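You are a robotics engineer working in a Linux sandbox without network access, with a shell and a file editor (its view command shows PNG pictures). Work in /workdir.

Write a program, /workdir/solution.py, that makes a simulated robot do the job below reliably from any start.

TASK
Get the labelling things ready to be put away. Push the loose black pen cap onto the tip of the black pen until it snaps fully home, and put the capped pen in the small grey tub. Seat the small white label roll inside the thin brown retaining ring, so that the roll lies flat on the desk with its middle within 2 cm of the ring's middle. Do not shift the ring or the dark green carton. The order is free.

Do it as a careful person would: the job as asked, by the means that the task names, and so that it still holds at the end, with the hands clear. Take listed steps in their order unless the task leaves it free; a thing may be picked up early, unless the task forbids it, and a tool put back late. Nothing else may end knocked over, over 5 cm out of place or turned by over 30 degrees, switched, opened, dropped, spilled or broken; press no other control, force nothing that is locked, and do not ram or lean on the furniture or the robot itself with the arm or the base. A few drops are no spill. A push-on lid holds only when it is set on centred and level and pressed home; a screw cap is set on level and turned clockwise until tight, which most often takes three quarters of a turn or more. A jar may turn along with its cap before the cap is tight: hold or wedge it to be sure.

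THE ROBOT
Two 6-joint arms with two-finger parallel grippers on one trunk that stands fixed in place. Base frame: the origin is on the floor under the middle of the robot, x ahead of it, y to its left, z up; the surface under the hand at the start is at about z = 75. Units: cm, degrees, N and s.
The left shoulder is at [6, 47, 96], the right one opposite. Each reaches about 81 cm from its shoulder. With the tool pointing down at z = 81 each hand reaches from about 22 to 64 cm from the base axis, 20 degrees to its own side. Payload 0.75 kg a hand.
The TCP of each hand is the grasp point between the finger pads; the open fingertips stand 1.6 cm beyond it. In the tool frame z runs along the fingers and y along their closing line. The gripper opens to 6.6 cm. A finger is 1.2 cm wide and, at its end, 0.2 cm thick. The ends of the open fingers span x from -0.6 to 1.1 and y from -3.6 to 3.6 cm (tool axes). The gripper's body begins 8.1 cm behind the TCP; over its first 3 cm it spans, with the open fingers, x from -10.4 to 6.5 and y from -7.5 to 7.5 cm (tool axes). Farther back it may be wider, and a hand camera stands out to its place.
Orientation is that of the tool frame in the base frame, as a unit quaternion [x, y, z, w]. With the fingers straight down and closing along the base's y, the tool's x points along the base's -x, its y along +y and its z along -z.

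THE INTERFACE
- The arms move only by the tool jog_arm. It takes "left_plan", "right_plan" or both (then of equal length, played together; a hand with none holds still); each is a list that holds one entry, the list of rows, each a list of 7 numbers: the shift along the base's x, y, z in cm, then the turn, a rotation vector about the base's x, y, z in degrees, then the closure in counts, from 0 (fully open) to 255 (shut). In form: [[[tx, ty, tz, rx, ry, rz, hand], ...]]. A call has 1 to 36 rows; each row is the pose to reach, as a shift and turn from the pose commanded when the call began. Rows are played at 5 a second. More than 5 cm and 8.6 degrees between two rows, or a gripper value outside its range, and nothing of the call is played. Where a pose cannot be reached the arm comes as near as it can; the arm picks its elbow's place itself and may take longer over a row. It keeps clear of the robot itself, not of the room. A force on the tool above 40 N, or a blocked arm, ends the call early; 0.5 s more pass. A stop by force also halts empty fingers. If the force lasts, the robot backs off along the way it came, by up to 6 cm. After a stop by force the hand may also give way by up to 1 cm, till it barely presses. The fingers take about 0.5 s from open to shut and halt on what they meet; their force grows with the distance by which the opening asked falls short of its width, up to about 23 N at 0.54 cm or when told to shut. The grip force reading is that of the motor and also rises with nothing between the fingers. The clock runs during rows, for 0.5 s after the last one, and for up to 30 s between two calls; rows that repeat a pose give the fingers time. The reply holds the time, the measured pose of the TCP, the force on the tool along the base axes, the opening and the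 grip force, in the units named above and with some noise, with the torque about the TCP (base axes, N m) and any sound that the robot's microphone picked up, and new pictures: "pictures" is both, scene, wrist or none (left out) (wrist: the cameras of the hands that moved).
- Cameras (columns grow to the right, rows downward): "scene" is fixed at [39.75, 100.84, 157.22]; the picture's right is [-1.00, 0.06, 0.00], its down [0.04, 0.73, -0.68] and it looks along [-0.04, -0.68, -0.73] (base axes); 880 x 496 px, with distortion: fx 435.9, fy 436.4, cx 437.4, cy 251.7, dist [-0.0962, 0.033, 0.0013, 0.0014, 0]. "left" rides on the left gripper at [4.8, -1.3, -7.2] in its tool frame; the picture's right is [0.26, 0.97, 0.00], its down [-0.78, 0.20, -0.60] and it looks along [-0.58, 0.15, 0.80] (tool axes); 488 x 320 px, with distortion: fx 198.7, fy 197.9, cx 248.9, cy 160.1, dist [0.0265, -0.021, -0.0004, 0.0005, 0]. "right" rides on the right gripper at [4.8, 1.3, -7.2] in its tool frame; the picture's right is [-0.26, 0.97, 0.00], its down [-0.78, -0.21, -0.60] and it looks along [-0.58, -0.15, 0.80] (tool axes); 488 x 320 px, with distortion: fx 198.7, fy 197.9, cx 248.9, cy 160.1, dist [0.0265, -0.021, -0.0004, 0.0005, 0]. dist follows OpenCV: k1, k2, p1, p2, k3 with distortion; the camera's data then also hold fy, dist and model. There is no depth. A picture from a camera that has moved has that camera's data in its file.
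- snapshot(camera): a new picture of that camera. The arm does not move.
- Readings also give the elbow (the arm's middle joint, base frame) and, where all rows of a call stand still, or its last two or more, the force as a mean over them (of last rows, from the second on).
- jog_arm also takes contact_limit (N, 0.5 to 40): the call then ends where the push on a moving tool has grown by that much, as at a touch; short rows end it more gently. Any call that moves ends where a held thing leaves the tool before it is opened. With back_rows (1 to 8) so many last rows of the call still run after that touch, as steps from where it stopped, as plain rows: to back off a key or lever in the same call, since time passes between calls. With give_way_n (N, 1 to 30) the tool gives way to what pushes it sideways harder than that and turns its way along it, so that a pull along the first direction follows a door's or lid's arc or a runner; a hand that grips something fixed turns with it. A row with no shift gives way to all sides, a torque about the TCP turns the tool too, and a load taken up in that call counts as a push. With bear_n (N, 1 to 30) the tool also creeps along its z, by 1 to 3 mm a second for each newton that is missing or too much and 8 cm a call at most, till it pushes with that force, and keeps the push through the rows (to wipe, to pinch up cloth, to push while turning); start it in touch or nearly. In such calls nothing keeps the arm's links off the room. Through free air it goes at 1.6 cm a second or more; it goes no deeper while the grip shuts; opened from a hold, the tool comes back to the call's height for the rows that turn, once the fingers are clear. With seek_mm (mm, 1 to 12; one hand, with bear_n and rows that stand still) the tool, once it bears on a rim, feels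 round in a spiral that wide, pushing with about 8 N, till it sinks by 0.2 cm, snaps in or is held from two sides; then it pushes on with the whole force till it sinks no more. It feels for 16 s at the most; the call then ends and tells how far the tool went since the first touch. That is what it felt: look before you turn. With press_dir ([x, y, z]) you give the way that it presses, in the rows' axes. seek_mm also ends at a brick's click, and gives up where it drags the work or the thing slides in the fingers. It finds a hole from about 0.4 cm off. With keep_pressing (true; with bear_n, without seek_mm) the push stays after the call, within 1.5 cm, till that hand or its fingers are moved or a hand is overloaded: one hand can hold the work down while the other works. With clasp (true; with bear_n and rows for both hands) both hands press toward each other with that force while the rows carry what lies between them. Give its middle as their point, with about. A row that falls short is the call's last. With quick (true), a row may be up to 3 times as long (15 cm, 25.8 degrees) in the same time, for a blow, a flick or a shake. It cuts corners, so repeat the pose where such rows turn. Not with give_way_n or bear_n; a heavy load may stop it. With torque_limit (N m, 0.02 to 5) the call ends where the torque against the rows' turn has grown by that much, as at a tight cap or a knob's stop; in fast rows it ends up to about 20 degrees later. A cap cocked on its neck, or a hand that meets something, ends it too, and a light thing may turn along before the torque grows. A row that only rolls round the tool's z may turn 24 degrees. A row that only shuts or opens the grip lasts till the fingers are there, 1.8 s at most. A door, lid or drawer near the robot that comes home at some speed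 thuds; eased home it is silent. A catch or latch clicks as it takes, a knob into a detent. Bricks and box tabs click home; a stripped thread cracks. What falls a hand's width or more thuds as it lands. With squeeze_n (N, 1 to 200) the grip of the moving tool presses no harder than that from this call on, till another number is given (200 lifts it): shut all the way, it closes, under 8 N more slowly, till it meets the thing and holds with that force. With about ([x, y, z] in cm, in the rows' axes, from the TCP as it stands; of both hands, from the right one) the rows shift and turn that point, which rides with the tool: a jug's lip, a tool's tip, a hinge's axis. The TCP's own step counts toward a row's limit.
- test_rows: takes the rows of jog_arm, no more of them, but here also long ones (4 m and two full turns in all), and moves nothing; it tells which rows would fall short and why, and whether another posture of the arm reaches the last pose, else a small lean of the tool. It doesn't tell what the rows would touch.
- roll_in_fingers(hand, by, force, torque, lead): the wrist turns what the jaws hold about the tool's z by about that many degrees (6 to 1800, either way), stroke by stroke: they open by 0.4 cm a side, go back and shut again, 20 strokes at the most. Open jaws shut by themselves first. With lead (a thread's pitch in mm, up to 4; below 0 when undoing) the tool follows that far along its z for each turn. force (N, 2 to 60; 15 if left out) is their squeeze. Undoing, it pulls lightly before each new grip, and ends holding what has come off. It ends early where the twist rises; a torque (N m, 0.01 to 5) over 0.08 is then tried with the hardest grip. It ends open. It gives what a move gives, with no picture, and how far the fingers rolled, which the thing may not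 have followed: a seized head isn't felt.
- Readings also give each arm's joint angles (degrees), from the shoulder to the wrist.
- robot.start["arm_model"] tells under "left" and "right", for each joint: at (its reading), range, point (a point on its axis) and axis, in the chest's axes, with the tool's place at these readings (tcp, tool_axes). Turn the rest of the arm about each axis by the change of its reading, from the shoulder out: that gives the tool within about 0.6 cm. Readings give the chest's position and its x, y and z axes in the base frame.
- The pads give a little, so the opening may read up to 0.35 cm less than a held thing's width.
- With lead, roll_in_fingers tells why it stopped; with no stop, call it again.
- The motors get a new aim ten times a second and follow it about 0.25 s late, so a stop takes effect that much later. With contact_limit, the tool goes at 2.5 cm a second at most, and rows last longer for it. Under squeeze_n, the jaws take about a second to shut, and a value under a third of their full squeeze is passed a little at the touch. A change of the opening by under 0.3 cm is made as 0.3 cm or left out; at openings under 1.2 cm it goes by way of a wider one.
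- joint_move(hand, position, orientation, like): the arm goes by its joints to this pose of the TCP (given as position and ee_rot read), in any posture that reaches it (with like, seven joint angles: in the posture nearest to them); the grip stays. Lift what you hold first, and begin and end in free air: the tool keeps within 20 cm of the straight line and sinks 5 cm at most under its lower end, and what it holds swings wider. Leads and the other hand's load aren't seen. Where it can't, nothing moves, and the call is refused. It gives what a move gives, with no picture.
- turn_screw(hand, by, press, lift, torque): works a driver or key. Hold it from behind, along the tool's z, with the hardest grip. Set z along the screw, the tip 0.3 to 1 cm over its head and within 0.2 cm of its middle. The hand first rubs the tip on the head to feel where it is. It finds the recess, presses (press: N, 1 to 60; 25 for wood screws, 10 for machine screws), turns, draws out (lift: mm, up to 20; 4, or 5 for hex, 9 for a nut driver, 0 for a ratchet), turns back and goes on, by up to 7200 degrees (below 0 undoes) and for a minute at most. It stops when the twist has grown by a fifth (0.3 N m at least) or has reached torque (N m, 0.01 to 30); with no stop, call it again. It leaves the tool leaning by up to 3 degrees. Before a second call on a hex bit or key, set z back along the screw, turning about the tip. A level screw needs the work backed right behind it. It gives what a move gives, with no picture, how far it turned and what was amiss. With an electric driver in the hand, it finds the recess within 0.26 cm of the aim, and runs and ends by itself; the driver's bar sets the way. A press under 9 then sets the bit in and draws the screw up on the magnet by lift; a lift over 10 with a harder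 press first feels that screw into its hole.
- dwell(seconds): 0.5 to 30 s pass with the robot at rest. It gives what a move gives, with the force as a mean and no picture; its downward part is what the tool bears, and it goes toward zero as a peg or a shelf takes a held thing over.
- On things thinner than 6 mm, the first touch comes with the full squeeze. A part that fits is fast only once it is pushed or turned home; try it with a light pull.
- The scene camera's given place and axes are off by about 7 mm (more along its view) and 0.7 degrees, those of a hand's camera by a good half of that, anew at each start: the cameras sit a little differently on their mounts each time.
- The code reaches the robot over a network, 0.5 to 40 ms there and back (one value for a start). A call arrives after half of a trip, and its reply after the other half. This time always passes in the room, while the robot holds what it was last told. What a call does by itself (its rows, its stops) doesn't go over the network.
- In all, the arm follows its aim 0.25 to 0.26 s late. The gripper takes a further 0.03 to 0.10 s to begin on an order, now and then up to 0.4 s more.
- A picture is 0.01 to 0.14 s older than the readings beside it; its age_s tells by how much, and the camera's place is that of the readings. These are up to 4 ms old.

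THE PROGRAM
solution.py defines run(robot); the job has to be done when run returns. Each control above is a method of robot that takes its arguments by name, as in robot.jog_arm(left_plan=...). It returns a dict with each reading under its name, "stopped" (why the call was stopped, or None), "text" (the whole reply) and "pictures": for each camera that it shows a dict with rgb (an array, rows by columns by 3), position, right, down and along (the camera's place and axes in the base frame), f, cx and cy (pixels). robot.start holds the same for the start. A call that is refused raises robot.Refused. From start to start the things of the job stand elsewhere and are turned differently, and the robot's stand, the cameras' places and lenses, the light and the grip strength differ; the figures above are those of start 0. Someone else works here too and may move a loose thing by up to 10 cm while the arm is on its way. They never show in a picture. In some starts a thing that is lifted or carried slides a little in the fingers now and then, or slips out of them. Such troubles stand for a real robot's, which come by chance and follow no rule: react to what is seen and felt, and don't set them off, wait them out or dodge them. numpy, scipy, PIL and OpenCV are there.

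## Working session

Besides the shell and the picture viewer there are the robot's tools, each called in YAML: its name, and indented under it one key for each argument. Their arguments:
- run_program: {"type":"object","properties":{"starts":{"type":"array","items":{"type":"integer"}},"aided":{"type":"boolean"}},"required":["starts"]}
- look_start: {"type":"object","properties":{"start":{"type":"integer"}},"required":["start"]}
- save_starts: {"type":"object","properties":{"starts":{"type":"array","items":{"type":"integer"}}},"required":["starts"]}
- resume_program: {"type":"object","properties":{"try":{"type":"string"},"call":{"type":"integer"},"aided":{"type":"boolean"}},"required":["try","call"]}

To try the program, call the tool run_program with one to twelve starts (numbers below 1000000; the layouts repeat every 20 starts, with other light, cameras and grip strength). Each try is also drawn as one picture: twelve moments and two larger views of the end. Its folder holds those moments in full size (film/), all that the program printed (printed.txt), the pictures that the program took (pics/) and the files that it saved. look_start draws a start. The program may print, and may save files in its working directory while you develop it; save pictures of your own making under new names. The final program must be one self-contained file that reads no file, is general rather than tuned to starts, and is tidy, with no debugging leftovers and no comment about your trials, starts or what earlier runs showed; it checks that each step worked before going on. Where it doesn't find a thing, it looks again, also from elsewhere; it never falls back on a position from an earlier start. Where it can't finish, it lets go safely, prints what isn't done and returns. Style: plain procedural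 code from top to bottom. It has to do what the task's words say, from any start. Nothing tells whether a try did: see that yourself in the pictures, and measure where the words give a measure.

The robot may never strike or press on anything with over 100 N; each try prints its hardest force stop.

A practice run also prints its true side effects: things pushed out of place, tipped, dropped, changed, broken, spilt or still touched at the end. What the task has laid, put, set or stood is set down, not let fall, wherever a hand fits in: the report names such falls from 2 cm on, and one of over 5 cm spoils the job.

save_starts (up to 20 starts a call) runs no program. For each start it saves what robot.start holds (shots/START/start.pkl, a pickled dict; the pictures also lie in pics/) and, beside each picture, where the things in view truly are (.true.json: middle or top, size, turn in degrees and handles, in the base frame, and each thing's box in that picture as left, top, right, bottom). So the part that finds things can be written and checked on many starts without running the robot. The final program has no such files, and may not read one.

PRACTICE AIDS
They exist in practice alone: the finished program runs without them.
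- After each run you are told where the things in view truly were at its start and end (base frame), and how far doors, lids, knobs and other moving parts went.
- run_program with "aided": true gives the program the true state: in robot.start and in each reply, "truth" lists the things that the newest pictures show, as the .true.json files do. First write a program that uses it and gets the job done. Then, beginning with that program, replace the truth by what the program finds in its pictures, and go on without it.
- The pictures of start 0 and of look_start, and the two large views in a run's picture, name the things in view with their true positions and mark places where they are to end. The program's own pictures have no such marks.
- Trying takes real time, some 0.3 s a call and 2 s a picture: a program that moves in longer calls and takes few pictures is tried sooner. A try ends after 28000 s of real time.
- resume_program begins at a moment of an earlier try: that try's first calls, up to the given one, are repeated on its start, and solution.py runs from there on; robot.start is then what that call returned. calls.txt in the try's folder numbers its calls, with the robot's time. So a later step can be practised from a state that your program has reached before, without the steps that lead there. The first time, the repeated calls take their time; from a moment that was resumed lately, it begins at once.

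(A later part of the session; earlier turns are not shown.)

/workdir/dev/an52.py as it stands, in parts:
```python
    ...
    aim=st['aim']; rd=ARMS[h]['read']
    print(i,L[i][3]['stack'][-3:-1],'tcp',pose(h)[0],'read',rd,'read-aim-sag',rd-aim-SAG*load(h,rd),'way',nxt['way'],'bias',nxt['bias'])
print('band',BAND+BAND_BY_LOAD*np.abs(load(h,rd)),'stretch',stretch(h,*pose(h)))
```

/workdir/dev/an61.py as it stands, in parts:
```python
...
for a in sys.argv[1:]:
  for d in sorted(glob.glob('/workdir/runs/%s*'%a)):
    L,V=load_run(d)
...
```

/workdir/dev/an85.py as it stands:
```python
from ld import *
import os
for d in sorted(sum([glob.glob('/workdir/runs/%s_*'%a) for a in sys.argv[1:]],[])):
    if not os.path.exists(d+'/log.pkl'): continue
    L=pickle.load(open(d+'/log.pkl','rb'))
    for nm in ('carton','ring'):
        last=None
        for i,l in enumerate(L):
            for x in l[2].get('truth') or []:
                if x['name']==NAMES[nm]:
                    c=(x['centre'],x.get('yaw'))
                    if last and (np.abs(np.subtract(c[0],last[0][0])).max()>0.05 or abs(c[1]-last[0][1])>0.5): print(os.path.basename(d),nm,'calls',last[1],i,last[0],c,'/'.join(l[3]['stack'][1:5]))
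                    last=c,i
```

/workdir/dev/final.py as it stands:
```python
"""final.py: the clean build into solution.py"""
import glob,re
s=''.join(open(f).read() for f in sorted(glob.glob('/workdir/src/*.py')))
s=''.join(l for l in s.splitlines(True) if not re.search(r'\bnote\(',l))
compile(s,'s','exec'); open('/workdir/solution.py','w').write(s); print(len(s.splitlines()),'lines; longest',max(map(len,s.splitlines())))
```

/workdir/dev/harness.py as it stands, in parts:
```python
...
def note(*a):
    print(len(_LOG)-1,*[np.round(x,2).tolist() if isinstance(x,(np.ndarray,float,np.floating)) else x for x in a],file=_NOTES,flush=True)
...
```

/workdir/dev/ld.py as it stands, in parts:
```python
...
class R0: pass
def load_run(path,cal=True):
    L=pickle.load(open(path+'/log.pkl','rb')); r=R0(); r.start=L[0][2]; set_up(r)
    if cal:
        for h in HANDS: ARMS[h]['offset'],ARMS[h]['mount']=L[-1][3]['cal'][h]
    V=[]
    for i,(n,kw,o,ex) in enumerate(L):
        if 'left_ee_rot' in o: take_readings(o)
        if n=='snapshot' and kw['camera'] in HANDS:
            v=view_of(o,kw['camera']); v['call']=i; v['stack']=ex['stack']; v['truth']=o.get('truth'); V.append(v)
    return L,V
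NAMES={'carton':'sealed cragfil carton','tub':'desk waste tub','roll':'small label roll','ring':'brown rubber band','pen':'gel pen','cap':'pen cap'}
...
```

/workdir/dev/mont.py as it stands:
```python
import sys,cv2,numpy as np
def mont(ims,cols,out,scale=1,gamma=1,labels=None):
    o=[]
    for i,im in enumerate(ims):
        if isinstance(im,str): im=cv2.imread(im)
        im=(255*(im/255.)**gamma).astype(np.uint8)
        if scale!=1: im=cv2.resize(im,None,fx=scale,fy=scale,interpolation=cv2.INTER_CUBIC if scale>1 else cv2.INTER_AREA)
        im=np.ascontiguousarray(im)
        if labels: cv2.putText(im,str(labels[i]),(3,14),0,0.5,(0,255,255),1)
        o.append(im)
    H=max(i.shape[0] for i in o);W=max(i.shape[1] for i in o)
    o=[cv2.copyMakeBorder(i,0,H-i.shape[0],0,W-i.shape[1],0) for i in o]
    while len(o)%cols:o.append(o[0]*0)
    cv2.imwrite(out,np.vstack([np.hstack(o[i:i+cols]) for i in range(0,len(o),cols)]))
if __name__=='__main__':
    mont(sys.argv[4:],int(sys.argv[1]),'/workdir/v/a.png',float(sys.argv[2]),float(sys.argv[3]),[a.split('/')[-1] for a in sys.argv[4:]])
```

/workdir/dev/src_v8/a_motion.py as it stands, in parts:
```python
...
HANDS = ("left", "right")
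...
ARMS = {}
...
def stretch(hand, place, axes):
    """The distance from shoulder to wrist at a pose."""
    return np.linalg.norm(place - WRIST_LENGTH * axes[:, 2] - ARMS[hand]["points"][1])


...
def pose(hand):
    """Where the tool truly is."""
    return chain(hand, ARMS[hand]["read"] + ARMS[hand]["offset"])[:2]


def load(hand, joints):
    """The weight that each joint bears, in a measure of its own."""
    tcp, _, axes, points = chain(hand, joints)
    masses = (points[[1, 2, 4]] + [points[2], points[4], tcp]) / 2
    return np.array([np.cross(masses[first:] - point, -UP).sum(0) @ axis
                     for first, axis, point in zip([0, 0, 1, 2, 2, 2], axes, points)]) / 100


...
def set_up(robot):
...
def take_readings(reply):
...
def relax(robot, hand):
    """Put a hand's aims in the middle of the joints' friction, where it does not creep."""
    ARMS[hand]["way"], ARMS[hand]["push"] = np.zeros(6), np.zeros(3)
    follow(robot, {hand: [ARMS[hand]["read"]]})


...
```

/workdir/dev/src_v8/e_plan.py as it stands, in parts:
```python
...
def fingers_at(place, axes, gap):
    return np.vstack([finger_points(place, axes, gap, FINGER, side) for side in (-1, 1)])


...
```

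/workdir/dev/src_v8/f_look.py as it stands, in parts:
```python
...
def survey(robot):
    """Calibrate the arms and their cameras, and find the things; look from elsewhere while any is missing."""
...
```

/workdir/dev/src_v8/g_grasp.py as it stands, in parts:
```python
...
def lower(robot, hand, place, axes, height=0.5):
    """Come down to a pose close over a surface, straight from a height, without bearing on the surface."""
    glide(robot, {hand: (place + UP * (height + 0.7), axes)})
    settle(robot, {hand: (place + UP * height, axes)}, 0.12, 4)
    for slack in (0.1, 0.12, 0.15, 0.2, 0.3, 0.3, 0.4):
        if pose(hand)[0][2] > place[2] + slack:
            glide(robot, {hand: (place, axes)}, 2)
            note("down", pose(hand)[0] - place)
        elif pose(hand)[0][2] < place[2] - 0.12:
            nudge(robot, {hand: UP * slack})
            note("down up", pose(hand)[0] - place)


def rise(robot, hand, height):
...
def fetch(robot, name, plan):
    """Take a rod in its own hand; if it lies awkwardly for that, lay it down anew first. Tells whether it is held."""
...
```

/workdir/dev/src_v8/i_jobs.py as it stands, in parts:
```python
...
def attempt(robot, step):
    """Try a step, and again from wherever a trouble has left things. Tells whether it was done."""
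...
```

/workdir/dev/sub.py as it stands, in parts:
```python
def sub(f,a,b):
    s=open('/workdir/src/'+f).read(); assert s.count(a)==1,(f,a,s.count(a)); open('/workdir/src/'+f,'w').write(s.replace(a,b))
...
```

```bash
cd /workdir/dev; cat > an86.py <<'EOF'
from ld import *
import os
for d in sorted(sum([glob.glob('/workdir/runs/%s*'%a) for a in sys.argv[1:]],[])):
    if not os.path.exists(d+'/log.pkl'): continue
    L=pickle.load(open(d+'/log.pkl','rb')); r=R0(); r.start=L[0][2]; set_up(r)
    for h in HANDS: ARMS[h]['offset'],ARMS[h]['mount']=L[-1][3]['cal'][h]
    car=None; s=''
    for i,(n,kw,o,ex) in enumerate(L):
        if n!='jog_arm': continue
        take_readings(o); hand=[k for k in kw if k.endswith('_plan')][0][:-5]
        st=ex['stack']
        c=[np.array(x['centre'][:2]+[x['yaw']]) for x in o.get('truth') or [] if x['name']==NAMES['carton']]
        if 'cap_pen' in st and 'take' in st and ('lower' in st or (s and 'set_gap' in st)):
            T=ex['state'][1]; p,a=pose(hand)
            low=fingers_at(p,a,ARMS[hand]['gap'])[:,2].min()-T['carton'][0][2]
            tag='C' if 'set_gap' in st else 's' if 'settle' in st else 'r' if 'relax' in st else 'n' if 'nudge' in st else 'g'
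            if tag!='s' and low<1: s+=' %s%.2f'%(tag,low)
            elif tag=='s': s='  s%.2f'%low
            if tag=='C': print(os.path.basename(d).replace('start',''),hand[0],s,'' if not c or car is None or np.abs(c[0]-car).max()<0.05 else 'SHIFT %s'%(c[0]-car)); s=''
        if c: car=c[0]
EOF
python3 an86.py 026_start32 028_start5 029_start45 029_start51 033 034 035_start33
```

```text
026_32 l   s0.55 g-0.16 C-0.05 SHIFT [ 0.1 -0.4 -2. ]
026_32 l   s-9.77 g-10.27 C-10.27 
026_32 r   s0.68 g0.27 C0.25 
028_50 l   s0.71 g0.23 g-0.30 C-0.10 SHIFT [ 0.  -0.3 -1. ]
028_50 r   s0.55 g0.55 g0.11 C0.07 
028_50 l   s0.51 g0.47 g0.08 C0.04 SHIFT [0.  0.1 0. ]
028_50 l   s0.58 g0.30 g0.06 C0.03 
028_50 l   s0.60 g0.33 g0.09 C0.08 
028_52 l   s0.65 g0.63 g-0.12 C-0.04 SHIFT [ 0.  -0.3 -1. ]
028_52 r   s0.70 g0.47 g0.15 C0.19 
029_45 l   s0.48 g0.33 g0.09 C0.04 
029_45 r   s0.59 g0.18 g0.16 C0.11 SHIFT [-0.2 -0.1 -1. ]
029_51 l   s0.58 g0.06 C0.03 
029_51 r   s0.63 g0.18 C0.07 SHIFT [0.2 0.  0. ]
029_51 l   s0.59 g0.05 C0.02 
033_208 l   s0.64 g0.02 C-0.03 SHIFT [0.  0.1 0. ]
033_208 r   s0.62 g0.12 C0.04 
033_310 l   s0.64 g-0.10 n-0.23 n-0.19 n0.04 
033_310 l   s0.67 g0.56 g0.10 C0.18 
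033_310 r   s0.65 g0.16 C0.10 
033_311 l   s0.62 g0.22 g0.02 C0.03 
033_311 r   s0.59 g0.05 C0.07 
033_312 l   s0.51 g0.24 g0.02 C0.20 
033_312 r   s0.64 g0.20 C0.13 SHIFT [0.1 0.  0. ]
033_313 l   s0.48 g0.12 C0.02 
033_313 r   s0.62 g0.03 C0.04 SHIFT [-0.1  0.   0. ]
033_314 l   s0.50 g0.08 C0.00 
033_314 r   s0.68 g0.16 C0.15 
034_312 l   s0.58 g-0.16 n-0.16 n0.12 C0.43 
034_312 r   s0.54 g0.21 g0.19 C0.15 SHIFT [0.1 0.1 0. ]
034_322 l   s0.48 g0.00 C-0.01 
034_322 r   s0.74 g0.21 C0.15 
034_326 l   s0.56 g0.04 C0.01 SHIFT [0.  0.2 1. ]
034_326 r   s0.64 g0.06 C0.03 SHIFT [ 0.  0. -1.]
034_328 l   s0.56 g0.10 C0.05 
034_328 r   s0.61 g0.15 C0.22 
034_330 l   s0.31 g-0.15 n-0.22 n-0.22 n-0.21 C0.16 SHIFT [ 0.1 -0.4 -2. ]
034_330 r   s0.59 g0.17 C0.18 
034_331 l   s0.52 g0.08 C0.08 SHIFT [ 0.  -0.1  0. ]
034_331 r   s0.59 g0.66 g0.12 C0.09 SHIFT [ 0.  0. -1.]
034_332 l   s0.65 g0.14 C0.23 
034_332 r   s0.82 g0.18 n0.14 n0.18 C0.24 
034_335 l   s0.61 g0.03 C-0.01 
034_335 r   s0.58 g0.12 C0.05 SHIFT [-0.1  0.   0. ]
035_330 l   s0.62 g-0.12 n-0.09 n-0.05 n0.03 C0.47 
035_330 r   s0.60 g0.15 C0.13 
035_330 l   s0.60 g0.24 g0.08 C0.10 
035_330 r   s0.83 g0.29 C0.30 
035_335 l   s0.54 g-0.00 C-0.02 SHIFT [0.  0.1 0. ]
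035_335 r   s0.52 g0.11 C0.08 
```

```bash
cd /workdir/dev; python3 - <<'EOF'
from sub import *
sub('g_grasp.py','''            note("down up", pose(hand)[0] - place)
''','''            note("down up", pose(hand)[0] - place)
    relax(robot, hand)
''')
EOF
cat > t11.py <<'EOF'

def run(robot):
    set_up(robot)
    survey(robot)
    def cap_pen(robot):
        for name in ("pen", "cap"):
            fetch(robot, name, join_grasp)
    attempt(robot, cap_pen)
EOF
python3 build.py t11.py
```

```text
(no output)
```

run_program:
  starts: [410,412,330,50,52,32]
  aided: true

```text
start 410: the program ran to its end; ended at 141 s after 74 calls; force stops 0; side effects: pen is still touched; pen/cap is still touched; picture: runs/038_start410/film.png
truly, at the start (base frame, cm): gel pen middle [57.0, -0.8, 85.8], turned -90.0 degrees; desk waste tub middle [46.5, 18.0, 78.0], turned -118.0 degrees; small label roll middle [58.0, -28.2, 76.8], turned 114.0 degrees; bare desk strip top [47.7, 8.0, 75.0], turned -90.0 degrees; pen cap middle [52.7, -8.5, 85.7], turned 0.0 degrees; sealed cragfil carton middle [53.0, -5.0, 80.1], turned -90.0 degrees; brown rubber band middle [42.1, -39.5, 75.1], turned -89.0 degrees; near dust flap of the y-series carton middle [61.7, 47.5, 86.7], turned to 142.0 degrees (shut 0.0, open 150.0); ink pad middle [67.0, 62.0, 75.6], turned -90.0 degrees; tester switch middle [69.4, -29.6, 78.9], turned to -12.0 degrees (shut -12.0, open 12.0); y-series carton tuck flap middle [72.8, 41.1, 95.7], turned to 18.0 degrees (shut 4.0, open 90.0)
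truly, at the end (base frame, cm): gel pen middle [41.1, 29.5, 90.1], turned -180.0 degrees; desk waste tub middle [46.5, 18.0, 78.0], turned -118.0 degrees; small label roll middle [58.0, -28.2, 76.8], turned 114.0 degrees; bare desk strip top [47.7, 8.0, 75.0], turned -90.0 degrees; pen cap middle [52.7, -9.0, 90.3], turned 0.0 degrees; sealed cragfil carton middle [53.0, -5.4, 80.1], turned -92.0 degrees; lot h pouch middle [72.1, -1.8, 75.6]; contact bar middle [79.2, -11.9, 85.2], turned to 110.0 degrees (shut 0.0, open 110.0); near dust flap of the y-series carton middle [61.7, 47.5, 86.7], turned to 142.0 degrees (shut 0.0, open 150.0); tester switch middle [69.4, -29.6, 78.9], turned to -12.0 degrees (shut -12.0, open 12.0); bare phone screen middle [71.2, 8.5, 75.4], turned -93.0 degrees; screen tester middle [76.0, -24.0, 77.4], turned -90.0 degrees; silicone work mat middle [72.5, 8.0, 75.1], turned -89.0 degrees; test key middle [74.8, -29.6, 78.8], slid to -0.0 (shut 0.0, open 0.2); y-series carton lid middle [72.8, 41.0, 90.4], turned to 100.0 degrees (shut 0.0, open 175.0); y-series carton tuck flap middle [72.8, 41.1, 95.7], turned to 18.0 degrees (shut 4.0, open 90.0)
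truly, parts that move: near dust flap of the y-series carton turns from 0 (shut) to 150 (open) degrees: 142 at the start, 142 to 142 on the way, 142 at the end; tester switch turns from -12 (shut) to 12 (open) degrees: -12 at the start, -12 to -12 on the way, -12 at the end; y-series carton tuck flap turns from 4 (shut) to 90 (open) degrees: 18 at the start, 18 to 18 on the way, 18 at the end; y-series carton lid turns from 0 (shut) to 175 (open) degrees: 100 at the start, 100 to 100 on the way, 100 at the end; test key slides from 0 (shut) to 2 (open) mm: -0 at the start, -0 to -0 on the way, -0 at the end; contact bar turns from 0 (shut) to 110 (open) degrees: 110 at the start, 110 to 110 on the way, 110 at the end

start 412: the program ran to its end; ended at 133 s after 69 calls; force stops 0; side effects: pen is still touched; pen/cap is still touched; picture: runs/038_start412/film.png
truly, at the start (base frame, cm): gel pen middle [57.0, -0.8, 85.8], turned -90.0 degrees; desk waste tub middle [46.6, 8.9, 78.0], turned 60.0 degrees; small label roll middle [57.9, -31.4, 76.8], turned -64.0 degrees; bare desk strip top [47.7, 8.0, 75.0], turned -90.0 degrees; pen cap middle [52.7, -8.5, 85.7], turned 0.0 degrees; brown rubber band middle [40.7, -26.7, 75.1], turned -89.0 degrees; sealed cragfil carton middle [53.0, -5.0, 80.1], turned -90.0 degrees
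truly, at the end (base frame, cm): gel pen middle [42.4, 29.5, 90.1], turned 178.0 degrees; desk waste tub middle [46.6, 8.9, 78.0], turned 60.0 degrees; small label roll middle [57.9, -31.4, 76.8], turned -64.0 degrees; bare desk strip top [47.7, 8.0, 75.0], turned -90.0 degrees; pen cap middle [52.8, -8.6, 90.6], turned -1.0 degrees; sealed cragfil carton middle [53.0, -5.0, 80.1], turned -90.0 degrees; lot h pouch middle [72.1, -1.8, 75.6]; brown rubber band middle [40.7, -26.7, 75.1], turned -89.0 degrees; near dust flap of the y-series carton middle [61.7, 47.5, 86.7], turned to 142.0 degrees (shut 0.0, open 150.0); contact bar middle [79.2, -11.8, 85.2], turned to 110.0 degrees (shut 0.0, open 110.0); tester switch middle [69.4, -29.6, 78.9], turned to -12.0 degrees (shut -12.0, open 12.0); bare phone screen middle [71.2, 8.5, 75.4], turned -93.0 degrees; screen tester middle [76.0, -24.0, 77.4], turned -90.0 degrees; silicone work mat middle [72.5, 8.0, 75.1], turned -89.0 degrees; test key middle [74.8, -29.6, 78.8], slid to -0.0 (shut 0.0, open 0.2); y-series carton lid middle [72.8, 41.0, 90.4], turned to 100.0 degrees (shut 0.0, open 175.0)
truly, parts that move: near dust flap of the y-series carton turns from 0 (shut) to 150 (open) degrees: 142 at the start, 142 to 142 on the way, 142 at the end; y-series carton tuck flap turns from 4 (shut) to 90 (open) degrees: 18 at the start, 18 to 18 on the way, 18 at the end; y-series carton lid turns from 0 (shut) to 175 (open) degrees: 100 at the start, 100 to 100 on the way, 100 at the end; tester switch turns from -12 (shut) to 12 (open) degrees: -12 at the start, -12 to -12 on the way, -12 at the end; test key slides from 0 (shut) to 2 (open) mm: -0 at the start, -0 to -0 on the way, -0 at the end; contact bar turns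 from 0 (shut) to 110 (open) degrees: 110 at the start, 110 to 110 on the way, 110 at the end

start 330: the program ran to its end; ended at 138 s after 71 calls; force stops 0; side effects: pen is still touched; pen/cap is still touched; picture: runs/038_start330/film.png
truly, at the start (base frame, cm): gel pen middle [57.0, -0.8, 85.8], turned -90.0 degrees; desk waste tub middle [46.5, 18.0, 78.0], turned -118.0 degrees; small label roll middle [58.0, -28.2, 76.8], turned 114.0 degrees; bare desk strip top [47.7, 8.0, 75.0], turned -90.0 degrees; brown rubber band middle [42.1, -39.5, 75.1], turned -89.0 degrees; pen cap middle [52.7, -8.5, 85.7], turned 0.0 degrees; sealed cragfil carton middle [53.0, -5.0, 80.1], turned -90.0 degrees; tester switch middle [69.4, -29.6, 78.9], turned to -12.0 degrees (shut -12.0, open 12.0); sponge middle [67.0, -45.0, 76.6]; test key middle [74.8, -29.6, 78.8], slid to -0.0 (shut 0.0, open 0.2); screen tester middle [76.0, -24.0, 77.4], turned -90.0 degrees; microfibre cloth middle [64.4, -61.3, 75.1], its own corners [[57.5, -54.8, 75.1], [58.1, -67.6, 75.2], [70.9, -67.6, 75.1], [70.3, -54.8, 75.3]], 100% lying open; bare phone screen middle [71.2, 8.5, 75.4], turned -93.0 degrees
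truly, at the end (base frame, cm): gel pen middle [41.3, 29.4, 90.1], turned 179.0 degrees; desk waste tub middle [46.5, 18.0, 78.0], turned -118.0 degrees; small label roll middle [58.0, -28.2, 76.8], turned 114.0 degrees; bare desk strip top [47.7, 8.0, 75.0], turned -90.0 degrees; pen cap middle [52.7, -8.5, 90.6], turned 0.0 degrees; sealed cragfil carton middle [53.0, -5.0, 80.1], turned -90.0 degrees; lot h pouch middle [72.1, -1.8, 75.6]; contact bar middle [79.2, -11.9, 85.2], turned to 110.0 degrees (shut 0.0, open 110.0); near dust flap of the y-series carton middle [61.7, 47.5, 86.7], turned to 142.0 degrees (shut 0.0, open 150.0); tester switch middle [69.4, -29.6, 78.9], turned to -12.0 degrees (shut -12.0, open 12.0); bare phone screen middle [71.2, 8.5, 75.4], turned -93.0 degrees; screen tester middle [76.0, -24.0, 77.4], turned -90.0 degrees; silicone work mat middle [72.5, 8.0, 75.1], turned -89.0 degrees; test key middle [74.8, -29.6, 78.8], slid to -0.0 (shut 0.0, open 0.2); y-series carton lid middle [72.8, 41.0, 90.4], turned to 100.0 degrees (shut 0.0, open 175.0); y-series carton tuck flap middle [72.8, 41.1, 95.7], turned to 18.0 degrees (shut 4.0, open 90.0)
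truly, parts that move: tester switch turns from -12 (shut) to 12 (open) degrees: -12 at the start, -12 to -12 on the way, -12 at the end; test key slides from 0 (shut) to 2 (open) mm: -0 at the start, -0 to -0 on the way, -0 at the end; near dust flap of the y-series carton turns from 0 (shut) to 150 (open) degrees: 142 at the start, 142 to 142 on the way, 142 at the end; y-series carton tuck flap turns from 4 (shut) to 90 (open) degrees: 18 at the start, 18 to 18 on the way, 18 at the end; y-series carton lid turns from 0 (shut) to 175 (open) degrees: 100 at the start, 100 to 100 on the way, 100 at the end; contact bar turns from 0 (shut) to 110 (open) degrees: 110 at the start, 110 to 110 on the way, 110 at the end

start 50: the program ran to its end; ended at 145 s after 83 calls; force stops 0; side effects: pen is still touched; pen/cap is still touched; picture: runs/038_start50/film.png
truly, at the start (base frame, cm): gel pen middle [57.0, -0.8, 85.8], turned -90.0 degrees; desk waste tub middle [46.5, 18.0, 78.0], turned -118.0 degrees; small label roll middle [58.0, -28.2, 76.8], turned 114.0 degrees; bare desk strip top [47.7, 8.0, 75.0], turned -90.0 degrees; pen cap middle [52.7, -8.5, 85.7], turned 0.0 degrees; sealed cragfil carton middle [53.0, -5.0, 80.1], turned -90.0 degrees; brown rubber band middle [42.1, -39.5, 75.1], turned -89.0 degrees; tester switch middle [69.4, -29.6, 78.9], turned to -12.0 degrees (shut -12.0, open 12.0); test key middle [74.8, -29.6, 78.8], slid to -0.0 (shut 0.0, open 0.2); sponge middle [67.0, -45.0, 76.6]; bare phone screen middle [71.2, 8.5, 75.4], turned -93.0 degrees; screen tester middle [76.0, -24.0, 77.4], turned -90.0 degrees; contact bar middle [79.2, -11.8, 85.2], turned to 110.0 degrees (shut 0.0, open 110.0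)
truly, at the end (base frame, cm): gel pen middle [41.1, 29.1, 89.8], turned 178.0 degrees; desk waste tub middle [46.5, 18.0, 78.0], turned -118.0 degrees; small label roll middle [58.0, -28.2, 76.8], turned 114.0 degrees; bare desk strip top [47.7, 8.0, 75.0], turned -90.0 degrees; pen cap middle [52.7, -8.5, 90.7], turned 0.0 degrees; sealed cragfil carton middle [53.0, -5.0, 80.1], turned -90.0 degrees; lot h pouch middle [72.1, -1.8, 75.6]; contact bar middle [79.2, -11.8, 85.2], turned to 110.0 degrees (shut 0.0, open 110.0); near dust flap of the y-series carton middle [61.7, 47.5, 86.7], turned to 142.0 degrees (shut 0.0, open 150.0); tester switch middle [69.4, -29.6, 78.9], turned to -12.0 degrees (shut -12.0, open 12.0); bare phone screen middle [71.2, 8.5, 75.4], turned -93.0 degrees; screen tester middle [76.0, -24.0, 77.4], turned -90.0 degrees; silicone work mat middle [72.5, 8.0, 75.1], turned -89.0 degrees; test key middle [74.8, -29.6, 78.8], slid to -0.0 (shut 0.0, open 0.2); y-series carton lid middle [72.8, 41.0, 90.4], turned to 100.0 degrees (shut 0.0, open 175.0); lot k pouch middle [72.1, 32.4, 77.2]
truly, parts that move: tester switch turns from -12 (shut) to 12 (open) degrees: -12 at the start, -12 to -12 on the way, -12 at the end; test key slides from 0 (shut) to 2 (open) mm: -0 at the start, -0 to -0 on the way, -0 at the end; contact bar turns from 0 (shut) to 110 (open) degrees: 110 at the start, 110 to 110 on the way, 110 at the end; near dust flap of the y-series carton turns from 0 (shut) to 150 (open) degrees: 142 at the start, 142 to 142 on the way, 142 at the end; y-series carton tuck flap turns from 4 (shut) to 90 (open) degrees: 18 at the start, 18 to 18 on the way, 18 at the end; y-series carton lid turns from 0 (shut) to 175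 (open) degrees: 100 at the start, 100 to 100 on the way, 100 at the end

start 52: the program ran to its end; ended at 179 s after 88 calls; force stops 0; side effects: pen is still touched; pen/cap is still touched; picture: runs/038_start52/film.png
truly, at the start (base frame, cm): gel pen middle [57.0, -0.8, 85.8], turned -90.0 degrees; desk waste tub middle [46.6, 8.9, 78.0], turned 60.0 degrees; small label roll middle [57.9, -31.4, 76.8], turned -64.0 degrees; bare desk strip top [47.7, 8.0, 75.0], turned -90.0 degrees; brown rubber band middle [40.7, -26.7, 75.1], turned -89.0 degrees; pen cap middle [52.7, -8.5, 85.7], turned 0.0 degrees; near dust flap of the y-series carton middle [61.7, 47.5, 86.7], turned to 142.0 degrees (shut 0.0, open 150.0); sealed cragfil carton middle [53.0, -5.0, 80.1], turned -90.0 degrees; ink pad middle [67.0, 62.0, 75.6], turned -90.0 degrees; tester switch middle [69.4, -29.6, 78.9], turned to -12.0 degrees (shut -12.0, open 12.0); y-series carton tuck flap middle [72.8, 41.1, 95.7], turned to 18.0 degrees (shut 4.0, open 90.0); sponge middle [67.0, -45.0, 76.6]; rubber stamp middle [76.0, 62.0, 78.9], turned -90.0 degrees; y-series carton lid middle [72.8, 41.0, 90.4], turned to 100.0 degrees (shut 0.0, open 175.0)
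truly, at the end (base frame, cm): gel pen middle [41.9, 29.6, 90.3], turned 180.0 degrees; desk waste tub middle [46.6, 8.9, 78.0], turned 60.0 degrees; small label roll middle [57.9, -31.4, 76.8], turned -64.0 degrees; bare desk strip top [47.7, 8.0, 75.0], turned -90.0 degrees; pen cap middle [52.8, -8.5, 90.5], turned 0.0 degrees; sealed cragfil carton middle [53.0, -5.0, 80.1], turned -90.0 degrees; lot h pouch middle [72.1, -1.8, 75.6]; brown rubber band middle [40.7, -26.7, 75.1], turned -89.0 degrees; near dust flap of the y-series carton middle [61.7, 47.5, 86.7], turned to 142.0 degrees (shut 0.0, open 150.0); contact bar middle [79.2, -11.8, 85.2], turned to 110.0 degrees (shut 0.0, open 110.0); tester switch middle [69.4, -29.6, 78.9], turned to -12.0 degrees (shut -12.0, open 12.0); bare phone screen middle [71.2, 8.5, 75.4], turned -93.0 degrees; screen tester middle [76.0, -24.0, 77.4], turned -90.0 degrees; silicone work mat middle [72.5, 8.0, 75.1], turned -89.0 degrees; test key middle [74.8, -29.6, 78.8], slid to -0.0 (shut 0.0, open 0.2); y-series carton lid middle [72.8, 41.0, 90.4], turned to 100.0 degrees (shut 0.0, open 175.0)
truly, parts that move: near dust flap of the y-series carton turns from 0 (shut) to 150 (open) degrees: 142 at the start, 142 to 142 on the way, 142 at the end; tester switch turns from -12 (shut) to 12 (open) degrees: -12 at the start, -12 to -12 on the way, -12 at the end; y-series carton tuck flap turns from 4 (shut) to 90 (open) degrees: 18 at the start, 18 to 18 on the way, 18 at the end; y-series carton lid turns from 0 (shut) to 175 (open) degrees: 100 at the start, 100 to 100 on the way, 100 at the end; test key slides from 0 (shut) to 2 (open) mm: -0 at the start, -0 to -0 on the way, -0 at the end; contact bar turns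 from 0 (shut) to 110 (open) degrees: 110 at the start, 110 to 110 on the way, 110 at the end

start 32: the program ran to its end; ended at 142 s after 77 calls; force stops 0; side effects: pen is still touched; pen/cap is still touched; picture: runs/038_start32/film.png
truly, at the start (base frame, cm): gel pen middle [57.0, -0.8, 85.8], turned -90.0 degrees; desk waste tub middle [46.6, 8.9, 78.0], turned 60.0 degrees; small label roll middle [57.9, -31.4, 76.8], turned -64.0 degrees; bare desk strip top [47.7, 8.0, 75.0], turned -90.0 degrees; pen cap middle [52.7, -8.5, 85.7], turned 0.0 degrees; brown rubber band middle [40.7, -26.7, 75.1], turned -89.0 degrees; sealed cragfil carton middle [53.0, -5.0, 80.1], turned -90.0 degrees; near dust flap of the y-series carton middle [61.7, 47.5, 86.7], turned to 142.0 degrees (shut 0.0, open 150.0); tester switch middle [69.4, -29.6, 78.9], turned to -12.0 degrees (shut -12.0, open 12.0); ink pad middle [67.0, 62.0, 75.6], turned -90.0 degrees; y-series carton tuck flap middle [72.8, 41.1, 95.7], turned to 18.0 degrees (shut 4.0, open 90.0); test key middle [74.8, -29.6, 78.8], slid to -0.0 (shut 0.0, open 0.2)
truly, at the end (base frame, cm): gel pen middle [42.1, 29.6, 90.2], turned 179.0 degrees; desk waste tub middle [46.6, 8.9, 78.0], turned 60.0 degrees; small label roll middle [57.9, -31.4, 76.8], turned -64.0 degrees; bare desk strip top [47.7, 8.0, 75.0], turned -90.0 degrees; pen cap middle [52.8, -8.5, 91.0], turned 0.0 degrees; sealed cragfil carton middle [53.0, -5.0, 80.1], turned -90.0 degrees; lot h pouch middle [72.1, -1.8, 75.6]; brown rubber band middle [40.7, -26.7, 75.1], turned -89.0 degrees; near dust flap of the y-series carton middle [61.7, 47.5, 86.7], turned to 142.0 degrees (shut 0.0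, open 150.0); contact bar middle [79.2, -11.9, 85.2], turned to 110.0 degrees (shut 0.0, open 110.0); tester switch middle [69.4, -29.6, 78.9], turned to -12.0 degrees (shut -12.0, open 12.0); bare phone screen middle [71.2, 8.5, 75.4], turned -93.0 degrees; screen tester middle [76.0, -24.0, 77.4], turned -90.0 degrees; silicone work mat middle [72.5, 8.0, 75.1], turned -89.0 degrees; test key middle [74.8, -29.6, 78.8], slid to -0.0 (shut 0.0, open 0.2); y-series carton lid middle [72.8, 41.0, 90.4], turned to 100.0 degrees (shut 0.0, open 175.0)
truly, parts that move: near dust flap of the y-series carton turns from 0 (shut) to 150 (open) degrees: 142 at the start, 142 to 142 on the way, 142 at the end; tester switch turns from -12 (shut) to 12 (open) degrees: -12 at the start, -12 to -12 on the way, -12 at the end; y-series carton tuck flap turns from 4 (shut) to 90 (open) degrees: 18 at the start, 18 to 18 on the way, 18 at the end; test key slides from 0 (shut) to 2 (open) mm: -0 at the start, -0 to -0 on the way, -0 at the end; y-series carton lid turns from 0 (shut) to 175 (open) degrees: 100 at the start, 100 to 100 on the way, 100 at the end; contact bar turns from 0 (shut) to 110 (open) degrees: 110 at the start, 110 to 110 on the way, 110 at the end
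```

```bash
cd /workdir/dev; python3 final.py; python3 an86.py 038; python3 an85.py 038
```

```text
1734 lines; longest 120
038_32 l   s0.56 g0.18 r0.35 C0.42 
038_32 r   s0.67 g0.38 g0.23 r0.14 C0.14 
038_330 l   s0.61 g0.32 g-0.11 n-0.34 n0.06 r0.07 C0.21 
038_330 r   s0.62 g0.15 r0.11 C0.13 
038_410 l   s0.50 g0.17 g-0.03 r-0.02 C-0.07 SHIFT [ 0.  -0.4 -2. ]
038_410 r   s0.33 g0.19 r0.19 C0.26 
038_412 l   s0.60 g0.33 g0.04 r0.42 C0.50 
038_412 r   s0.58 g0.22 r0.15 C0.15 
038_50 l   s0.72 g-0.18 n-0.34 n-0.33 n-0.31 n0.05 r0.03 C0.18 
038_50 r   s0.63 g0.28 g0.19 r0.12 C0.13 
038_52 l   s0.42 g0.03 r0.07 C0.13 
038_52 r   s0.76 g0.11 r0.11 C0.11 
038_start410 carton calls 46 47 ([53.0, -5.0, 80.1], -90.0) ([53.0, -5.4, 80.1], -92.0) cap_pen/fetch/take/set_gap
```

```bash
cd /workdir/dev; cat > an87.py <<'EOF'
from ld import *
import os
for d in sorted(sum([glob.glob('/workdir/runs/%s*'%a) for a in sys.argv[1:]],[])):
    L=pickle.load(open(d+'/log.pkl','rb')); r=R0(); r.start=L[0][2]; set_up(r)
    for h in HANDS: ARMS[h]['offset'],ARMS[h]['mount']=L[-1][3]['cal'][h]
    print(os.path.basename(d)); last=None
    for i,(n,kw,o,ex) in enumerate(L[:-1]):
        if n!='jog_arm': continue
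        take_readings(o); hand=[k for k in kw if k.endswith('_plan')][0][:-5]
        st=ex['stack']
        if hand=='left' and 'take' in st and ('lower' in st or (last is not None and 'set_gap' in st)):
            T=ex['state'][1]; p,a=pose(hand); A=L[i+1][3]['state'][0][hand]
            low=fingers_at(p,a,ARMS[hand]['gap'])[:,2].min()-T['carton'][0][2]
            cur=np.r_[A['aim'],ARMS[hand]['read']]
            if last is None: print('  read',ARMS[hand]['read'],'load',load(hand,ARMS[hand]['read']),'stretch %.1f'%stretch(hand,p,a))
            else: print(' ',i,'%-7s'%(st[st.index('take')+2] if 'lower' in st else 'close'),'%5.2f'%low,'daim',(cur-last)[1:5],'dread',(cur-last)[7:11],'read-aim',(cur[6:]-cur[:6])[1:5])
            last=cur
            if 'set_gap' in st: break
EOF
python3 an87.py 038
```

```text
038_start32
  read [  50.73   61.56   33.71  -35.18   56.5  -116.07] load [0.   1.23 0.5  0.05 0.04 0.  ] stretch 59.4
  42 settle   0.23 daim [ 0.49  1.37 -0.84 -1.33] dread [ 0.45  1.52 -0.87 -1.71] read-aim [ 0.62  1.   -0.29 -0.43]
  43 settle   0.89 daim [-2.95  0.09  0.    0.  ] dread [-0.51 -0.05 -0.12  0.11] read-aim [ 3.05  0.85 -0.4  -0.31]
  44 settle   0.35 daim [2.86 0.04 0.   0.  ] dread [-0.27  1.43 -0.28 -0.67] read-aim [-0.08  2.24 -0.68 -0.99]
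  45 settle   0.70 daim [ 0.1  -1.14  0.    0.  ] dread [ 0.12 -0.82  0.22  0.32] read-aim [-0.06  2.56 -0.46 -0.66]
  46 settle   0.75 daim [ 0.15 -0.1   0.    0.  ] dread [ 0.04 -0.12 -0.07 -0.02] read-aim [-0.17  2.55 -0.53 -0.69]
  47 settle   0.56 daim [0.11 0.   0.   0.  ] dread [ 0.37 -0.37 -0.01  0.01] read-aim [ 0.1   2.17 -0.54 -0.67]
  48 glide    0.18 daim [0.08 0.38 0.2  0.33] dread [ 0.18  0.24 -0.14  0.21] read-aim [ 0.2   2.03 -0.88 -0.78]
  49 relax    0.35 daim [-1.47  0.71 -0.26 -0.3 ] dread [ 0.05 -0.44  0.12  0.36] read-aim [ 1.72  0.88 -0.5  -0.12]
  51 close    0.42 daim [0. 0. 0. 0.] dread [-0.01 -0.01  0.01  0.01] read-aim [ 1.71  0.87 -0.49 -0.11]
038_start330
  read [  50.01   59.58   38.06  -35.66   52.78 -112.85] load [ 0.    1.22  0.5   0.05  0.04 -0.  ] stretch 59.0
  42 settle   0.74 daim [ 0.48  1.27 -1.05 -1.47] dread [ 0.12  0.97 -0.49 -1.47] read-aim [-0.17  1.82 -0.05 -1.28]
  43 settle   0.61 daim [ 0.15 -0.81  0.    0.  ] dread [ 0.2   0.02 -0.38 -0.46] read-aim [-0.12  2.64 -0.43 -1.73]
  44 glide    0.32 daim [ 0.43  0.14 -0.6   0.15] dread [ 0.23  0.15 -0.48 -0.06] read-aim [-0.33  2.65 -0.31 -1.94]
  45 glide   -0.11 daim [ 0.19 -0.16  0.4   0.22] dread [ 0.54 -0.34 -0.17  0.33] read-aim [ 0.02  2.48 -0.87 -1.82]
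  46 nudge   -0.34 daim [-2.84  0.81  0.    0.  ] dread [-0.01  0.11  0.41  0.78] read-aim [ 2.85  1.78 -0.47 -1.05]
  47 nudge    0.06 daim [-0.24  0.12  0.    0.  ] dread [-0.7   0.72  0.17 -0.7 ] read-aim [ 2.38  2.38 -0.29 -1.74]
  48 relax    0.07 daim [ 1.11  0.24  0.34 -0.13] dread [ 0.03 -0.09 -0.07  0.2 ] read-aim [ 1.3   2.06 -0.7  -1.41]
  50 close    0.21 daim [0. 0. 0. 0.] dread [ 0.01 -0.08  0.03  0.06] read-aim [ 1.31  1.99 -0.67 -1.35]
038_start410
  read [  50.21   59.68   37.85  -36.31   52.84 -112.54] load [ 0.    1.22  0.5   0.05  0.04 -0.  ] stretch 59.0
  42 settle   0.50 daim [ 0.33  1.66 -0.81 -1.55] dread [ 0.08  1.62 -0.51 -1.59] read-aim [ 0.43  0.62 -0.28  0.07]
  43 glide    0.17 daim [ 0.47 -0.73 -0.35 -0.29] dread [ 0.34 -0.04 -0.07 -0.4 ] read-aim [ 0.31  1.31  0.   -0.05]
  44 glide   -0.03 daim [ 0.14 -0.08 -0.2   0.59] dread [ 0.55 -0.62 -0.46  0.4 ] read-aim [ 0.72  0.77 -0.25 -0.23]
  45 relax   -0.02 daim [-1.22  0.21  0.1  -0.16] dread [ 0.05 -0.13 -0.05  0.21] read-aim [ 2.    0.43 -0.4   0.14]
  47 close   -0.07 daim [0. 0. 0. 0.] dread [-0.07  0.52 -0.45 -0.33] read-aim [ 1.92  0.95 -0.85 -0.19]
038_start412
  read [  50.67   61.58   33.82  -35.08   56.7  -115.7 ] load [0.   1.23 0.5  0.05 0.04 0.  ] stretch 59.4
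  42 settle   0.29 daim [ 0.51  1.2  -0.76 -1.53] dread [ 0.71  0.62 -0.59 -1.54] read-aim [ 0.09  2.05 -0.22 -1.24]
  43 settle   0.34 daim [-2.93  0.15  0.    0.  ] dread [-0.42  0.73 -0.05 -0.38] read-aim [ 2.59  2.63 -0.26 -1.61]
  44 settle   0.94 daim [-0.1  -0.78  0.    0.  ] dread [-0.09 -0.84  0.18  0.5 ] read-aim [ 2.6   2.56 -0.08 -1.11]
  45 settle   0.60 daim [2.88 0.83 0.   0.  ] dread [-0.07  0.8  -0.31 -0.53] read-aim [-0.35  2.54 -0.39 -1.64]
  46 glide    0.33 daim [ 0.33 -0.66 -0.22  0.12] dread [ 0.35 -0.18 -0.12 -0.09] read-aim [-0.33  3.02 -0.29 -1.86]
  47 glide    0.04 daim [ 0.26 -0.21  0.38  0.19] dread [ 0.18  0.08  0.13 -0.02] read-aim [-0.42  3.32 -0.54 -2.07]
  48 relax    0.42 daim [-1.39  0.48 -0.14 -0.31] dread [-0.06 -0.65  0.45  0.55] read-aim [ 0.91  2.19  0.05 -1.21]
  50 close    0.50 daim [0. 0. 0. 0.] dread [ 0.08 -0.15 -0.13  0.09] read-aim [ 0.99  2.04 -0.08 -1.11]
038_start50
  read [  50.05   59.71   37.89  -36.21   52.94 -112.77] load [ 0.    1.22  0.5   0.05  0.04 -0.  ] stretch 59.0
  42 settle   0.96 daim [ 0.74  0.14 -0.11 -1.16] dread [ 0.57 -0.38  0.41 -0.81] read-aim [-0.12  1.88 -0.5  -1.03]
  43 settle   0.15 daim [0.2 0.8 0.  0. ] dread [0.56 0.13 0.24 0.04] read-aim [ 0.25  1.21 -0.26 -0.99]
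  44 settle   0.32 daim [-2.91 -0.81  0.    0.  ] dread [-0.54  0.75  0.14 -0.54] read-aim [ 2.61  2.77 -0.12 -1.53]
  45 settle   0.98 daim [-0.05 -0.22  0.    0.  ] dread [-0.02 -1.    0.12  0.42] read-aim [ 2.64  1.99 -0.   -1.11]
  46 settle   0.52 daim [2.81 0.91 0.   0.  ] dread [-0.08  0.94 -0.46 -0.22] read-aim [-0.25  2.02 -0.47 -1.33]
  47 settle   0.45 daim [ 0.14 -1.04  0.    0.  ] dread [ 0.26 -0.37  0.13 -0.08] read-aim [-0.13  2.7  -0.33 -1.41]
  48 settle   0.72 daim [-2.78  0.    0.    0.  ] dread [ 0.12 -0.68  0.1   0.33] read-aim [ 2.77  2.02 -0.23 -1.07]
  49 glide   -0.18 daim [ 3.12  1.47 -0.89 -0.46] dread [ 0.5   0.62 -0.66 -0.25] read-aim [ 0.15  1.17  0.   -0.87]
  50 nudge   -0.34 daim [-2.8   0.07  0.    0.  ] dread [-0.17  0.66 -0.51 -0.15] read-aim [ 2.79  1.77 -0.51 -1.02]
  51 nudge   -0.33 daim [-0.18  0.09  0.    0.  ] dread [-0.16  0.25  0.19 -0.21] read-aim [ 2.81  1.93 -0.32 -1.23]
  52 nudge   -0.31 daim [-0.23  0.12  0.    0.  ] dread [ 0.18 -0.47  0.26  0.38] read-aim [ 3.22  1.35 -0.06 -0.85]
  53 nudge    0.05 daim [-0.35  0.18  0.    0.  ] dread [-0.27 -0.15  0.29  0.16] read-aim [ 3.3   1.02  0.23 -0.69]
  54 relax    0.03 daim [ 1.87 -0.51  0.47  0.44] dread [-0.14  0.32 -0.04 -0.23] read-aim [ 1.29  1.85 -0.28 -1.36]
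  56 close    0.18 daim [0. 0. 0. 0.] dread [ 0.08 -0.25  0.06  0.18] read-aim [ 1.38  1.6  -0.22 -1.18]
038_start52
  read [  56.64   58.     41.5   -38.38   53.81 -103.39] load [0.   1.21 0.49 0.05 0.03 0.  ] stretch 58.5
  58 settle   0.14 daim [ 0.57  0.91 -0.65 -0.92] dread [ 1.31 -0.83 -0.06  0.29] read-aim [ 1.18 -0.27 -0.05  0.68]
  59 settle   0.74 daim [-2.92  0.08  0.    0.  ] dread [-0.8   0.78 -0.58 -0.77] read-aim [ 3.3   0.42 -0.63 -0.09]
  60 settle   0.42 daim [2.7  0.21 0.   0.  ] dread [ 0.12  0.17  0.38 -0.12] read-aim [ 0.71  0.39 -0.25 -0.21]
  61 glide    0.03 daim [ 0.13  0.43 -0.49 -0.9 ] dread [ 0.43  0.31 -1.17 -1.03] read-aim [ 1.01  0.26 -0.92 -0.34]
  62 relax    0.07 daim [-1.29 -0.34 -0.23 -0.12] dread [-0.   -0.04 -0.2   0.2 ] read-aim [ 2.3   0.57 -0.89 -0.02]
  64 close    0.13 daim [0. 0. 0. 0.] dread [-0.19  0.26  0.62 -0.22] read-aim [ 2.11  0.83 -0.27 -0.24]
```

```bash
cd /workdir; ls; ls dev | head -200 | tr '\n' ' '; echo; wc -l solution.py dev/final_v3.py src/*.py; diff solution.py dev/final_v3.py
```

```text
dev
pics
runs
shots
solution.py
src
start0
v
an1.py an10.py an11.py an12.py an13.py an14.py an15.py an16.py an17.py an18.py an19.py an2.py an20.py an21.py an22.py an23.py an24.py an25.py an26.py an27.py an28.py an29.py an3.py an30.py an31.py an32.py an33.py an34.py an35.py an4.py an40.py an41.py an42.py an43.py an44.py an45.py an46.py an5.py an50.py an51.py an52.py an53.py an54.py an55.py an6.py an60.py an61.py an62.py an63.py an64.py an65.py an66.py an67.py an68.py an69.py an7.py an70.py an71.py an72.py an73.py an74.py an75.py an76.py an77.py an78.py an79.py an8.py an80.py an81.py an82.py an83.py an84.py an85.py an86.py an87.py an9.py ba.py base.py build.py chk.py closeups.pkl crop.py final.py final_v1.py final_v2.py final_v3.py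 fing.py g_new.pkl g_old.pkl gauges.pkl geo.py harness.py kin.py layouts.py ld.py ld2.py mont.py res.py show.py src_v1 src_v2 src_v3 src_v4 src_v5 src_v6 src_v7 src_v8 sub.py sum.sh t1.py t10.py t11.py t2.py t3.py t4.py t5.py t6.py t7.py t8.py t9.py 
  1734 solution.py
  1733 dev/final_v3.py
   308 src/a_motion.py
   249 src/b_camera.py
   224 src/c_shapes.py
   138 src/d_find.py
   183 src/e_plan.py
   125 src/f_look.py
   192 src/g_grasp.py
   179 src/h_join.py
   155 src/i_jobs.py
  5220 total
1309d1308
<     relax(robot, hand)
```

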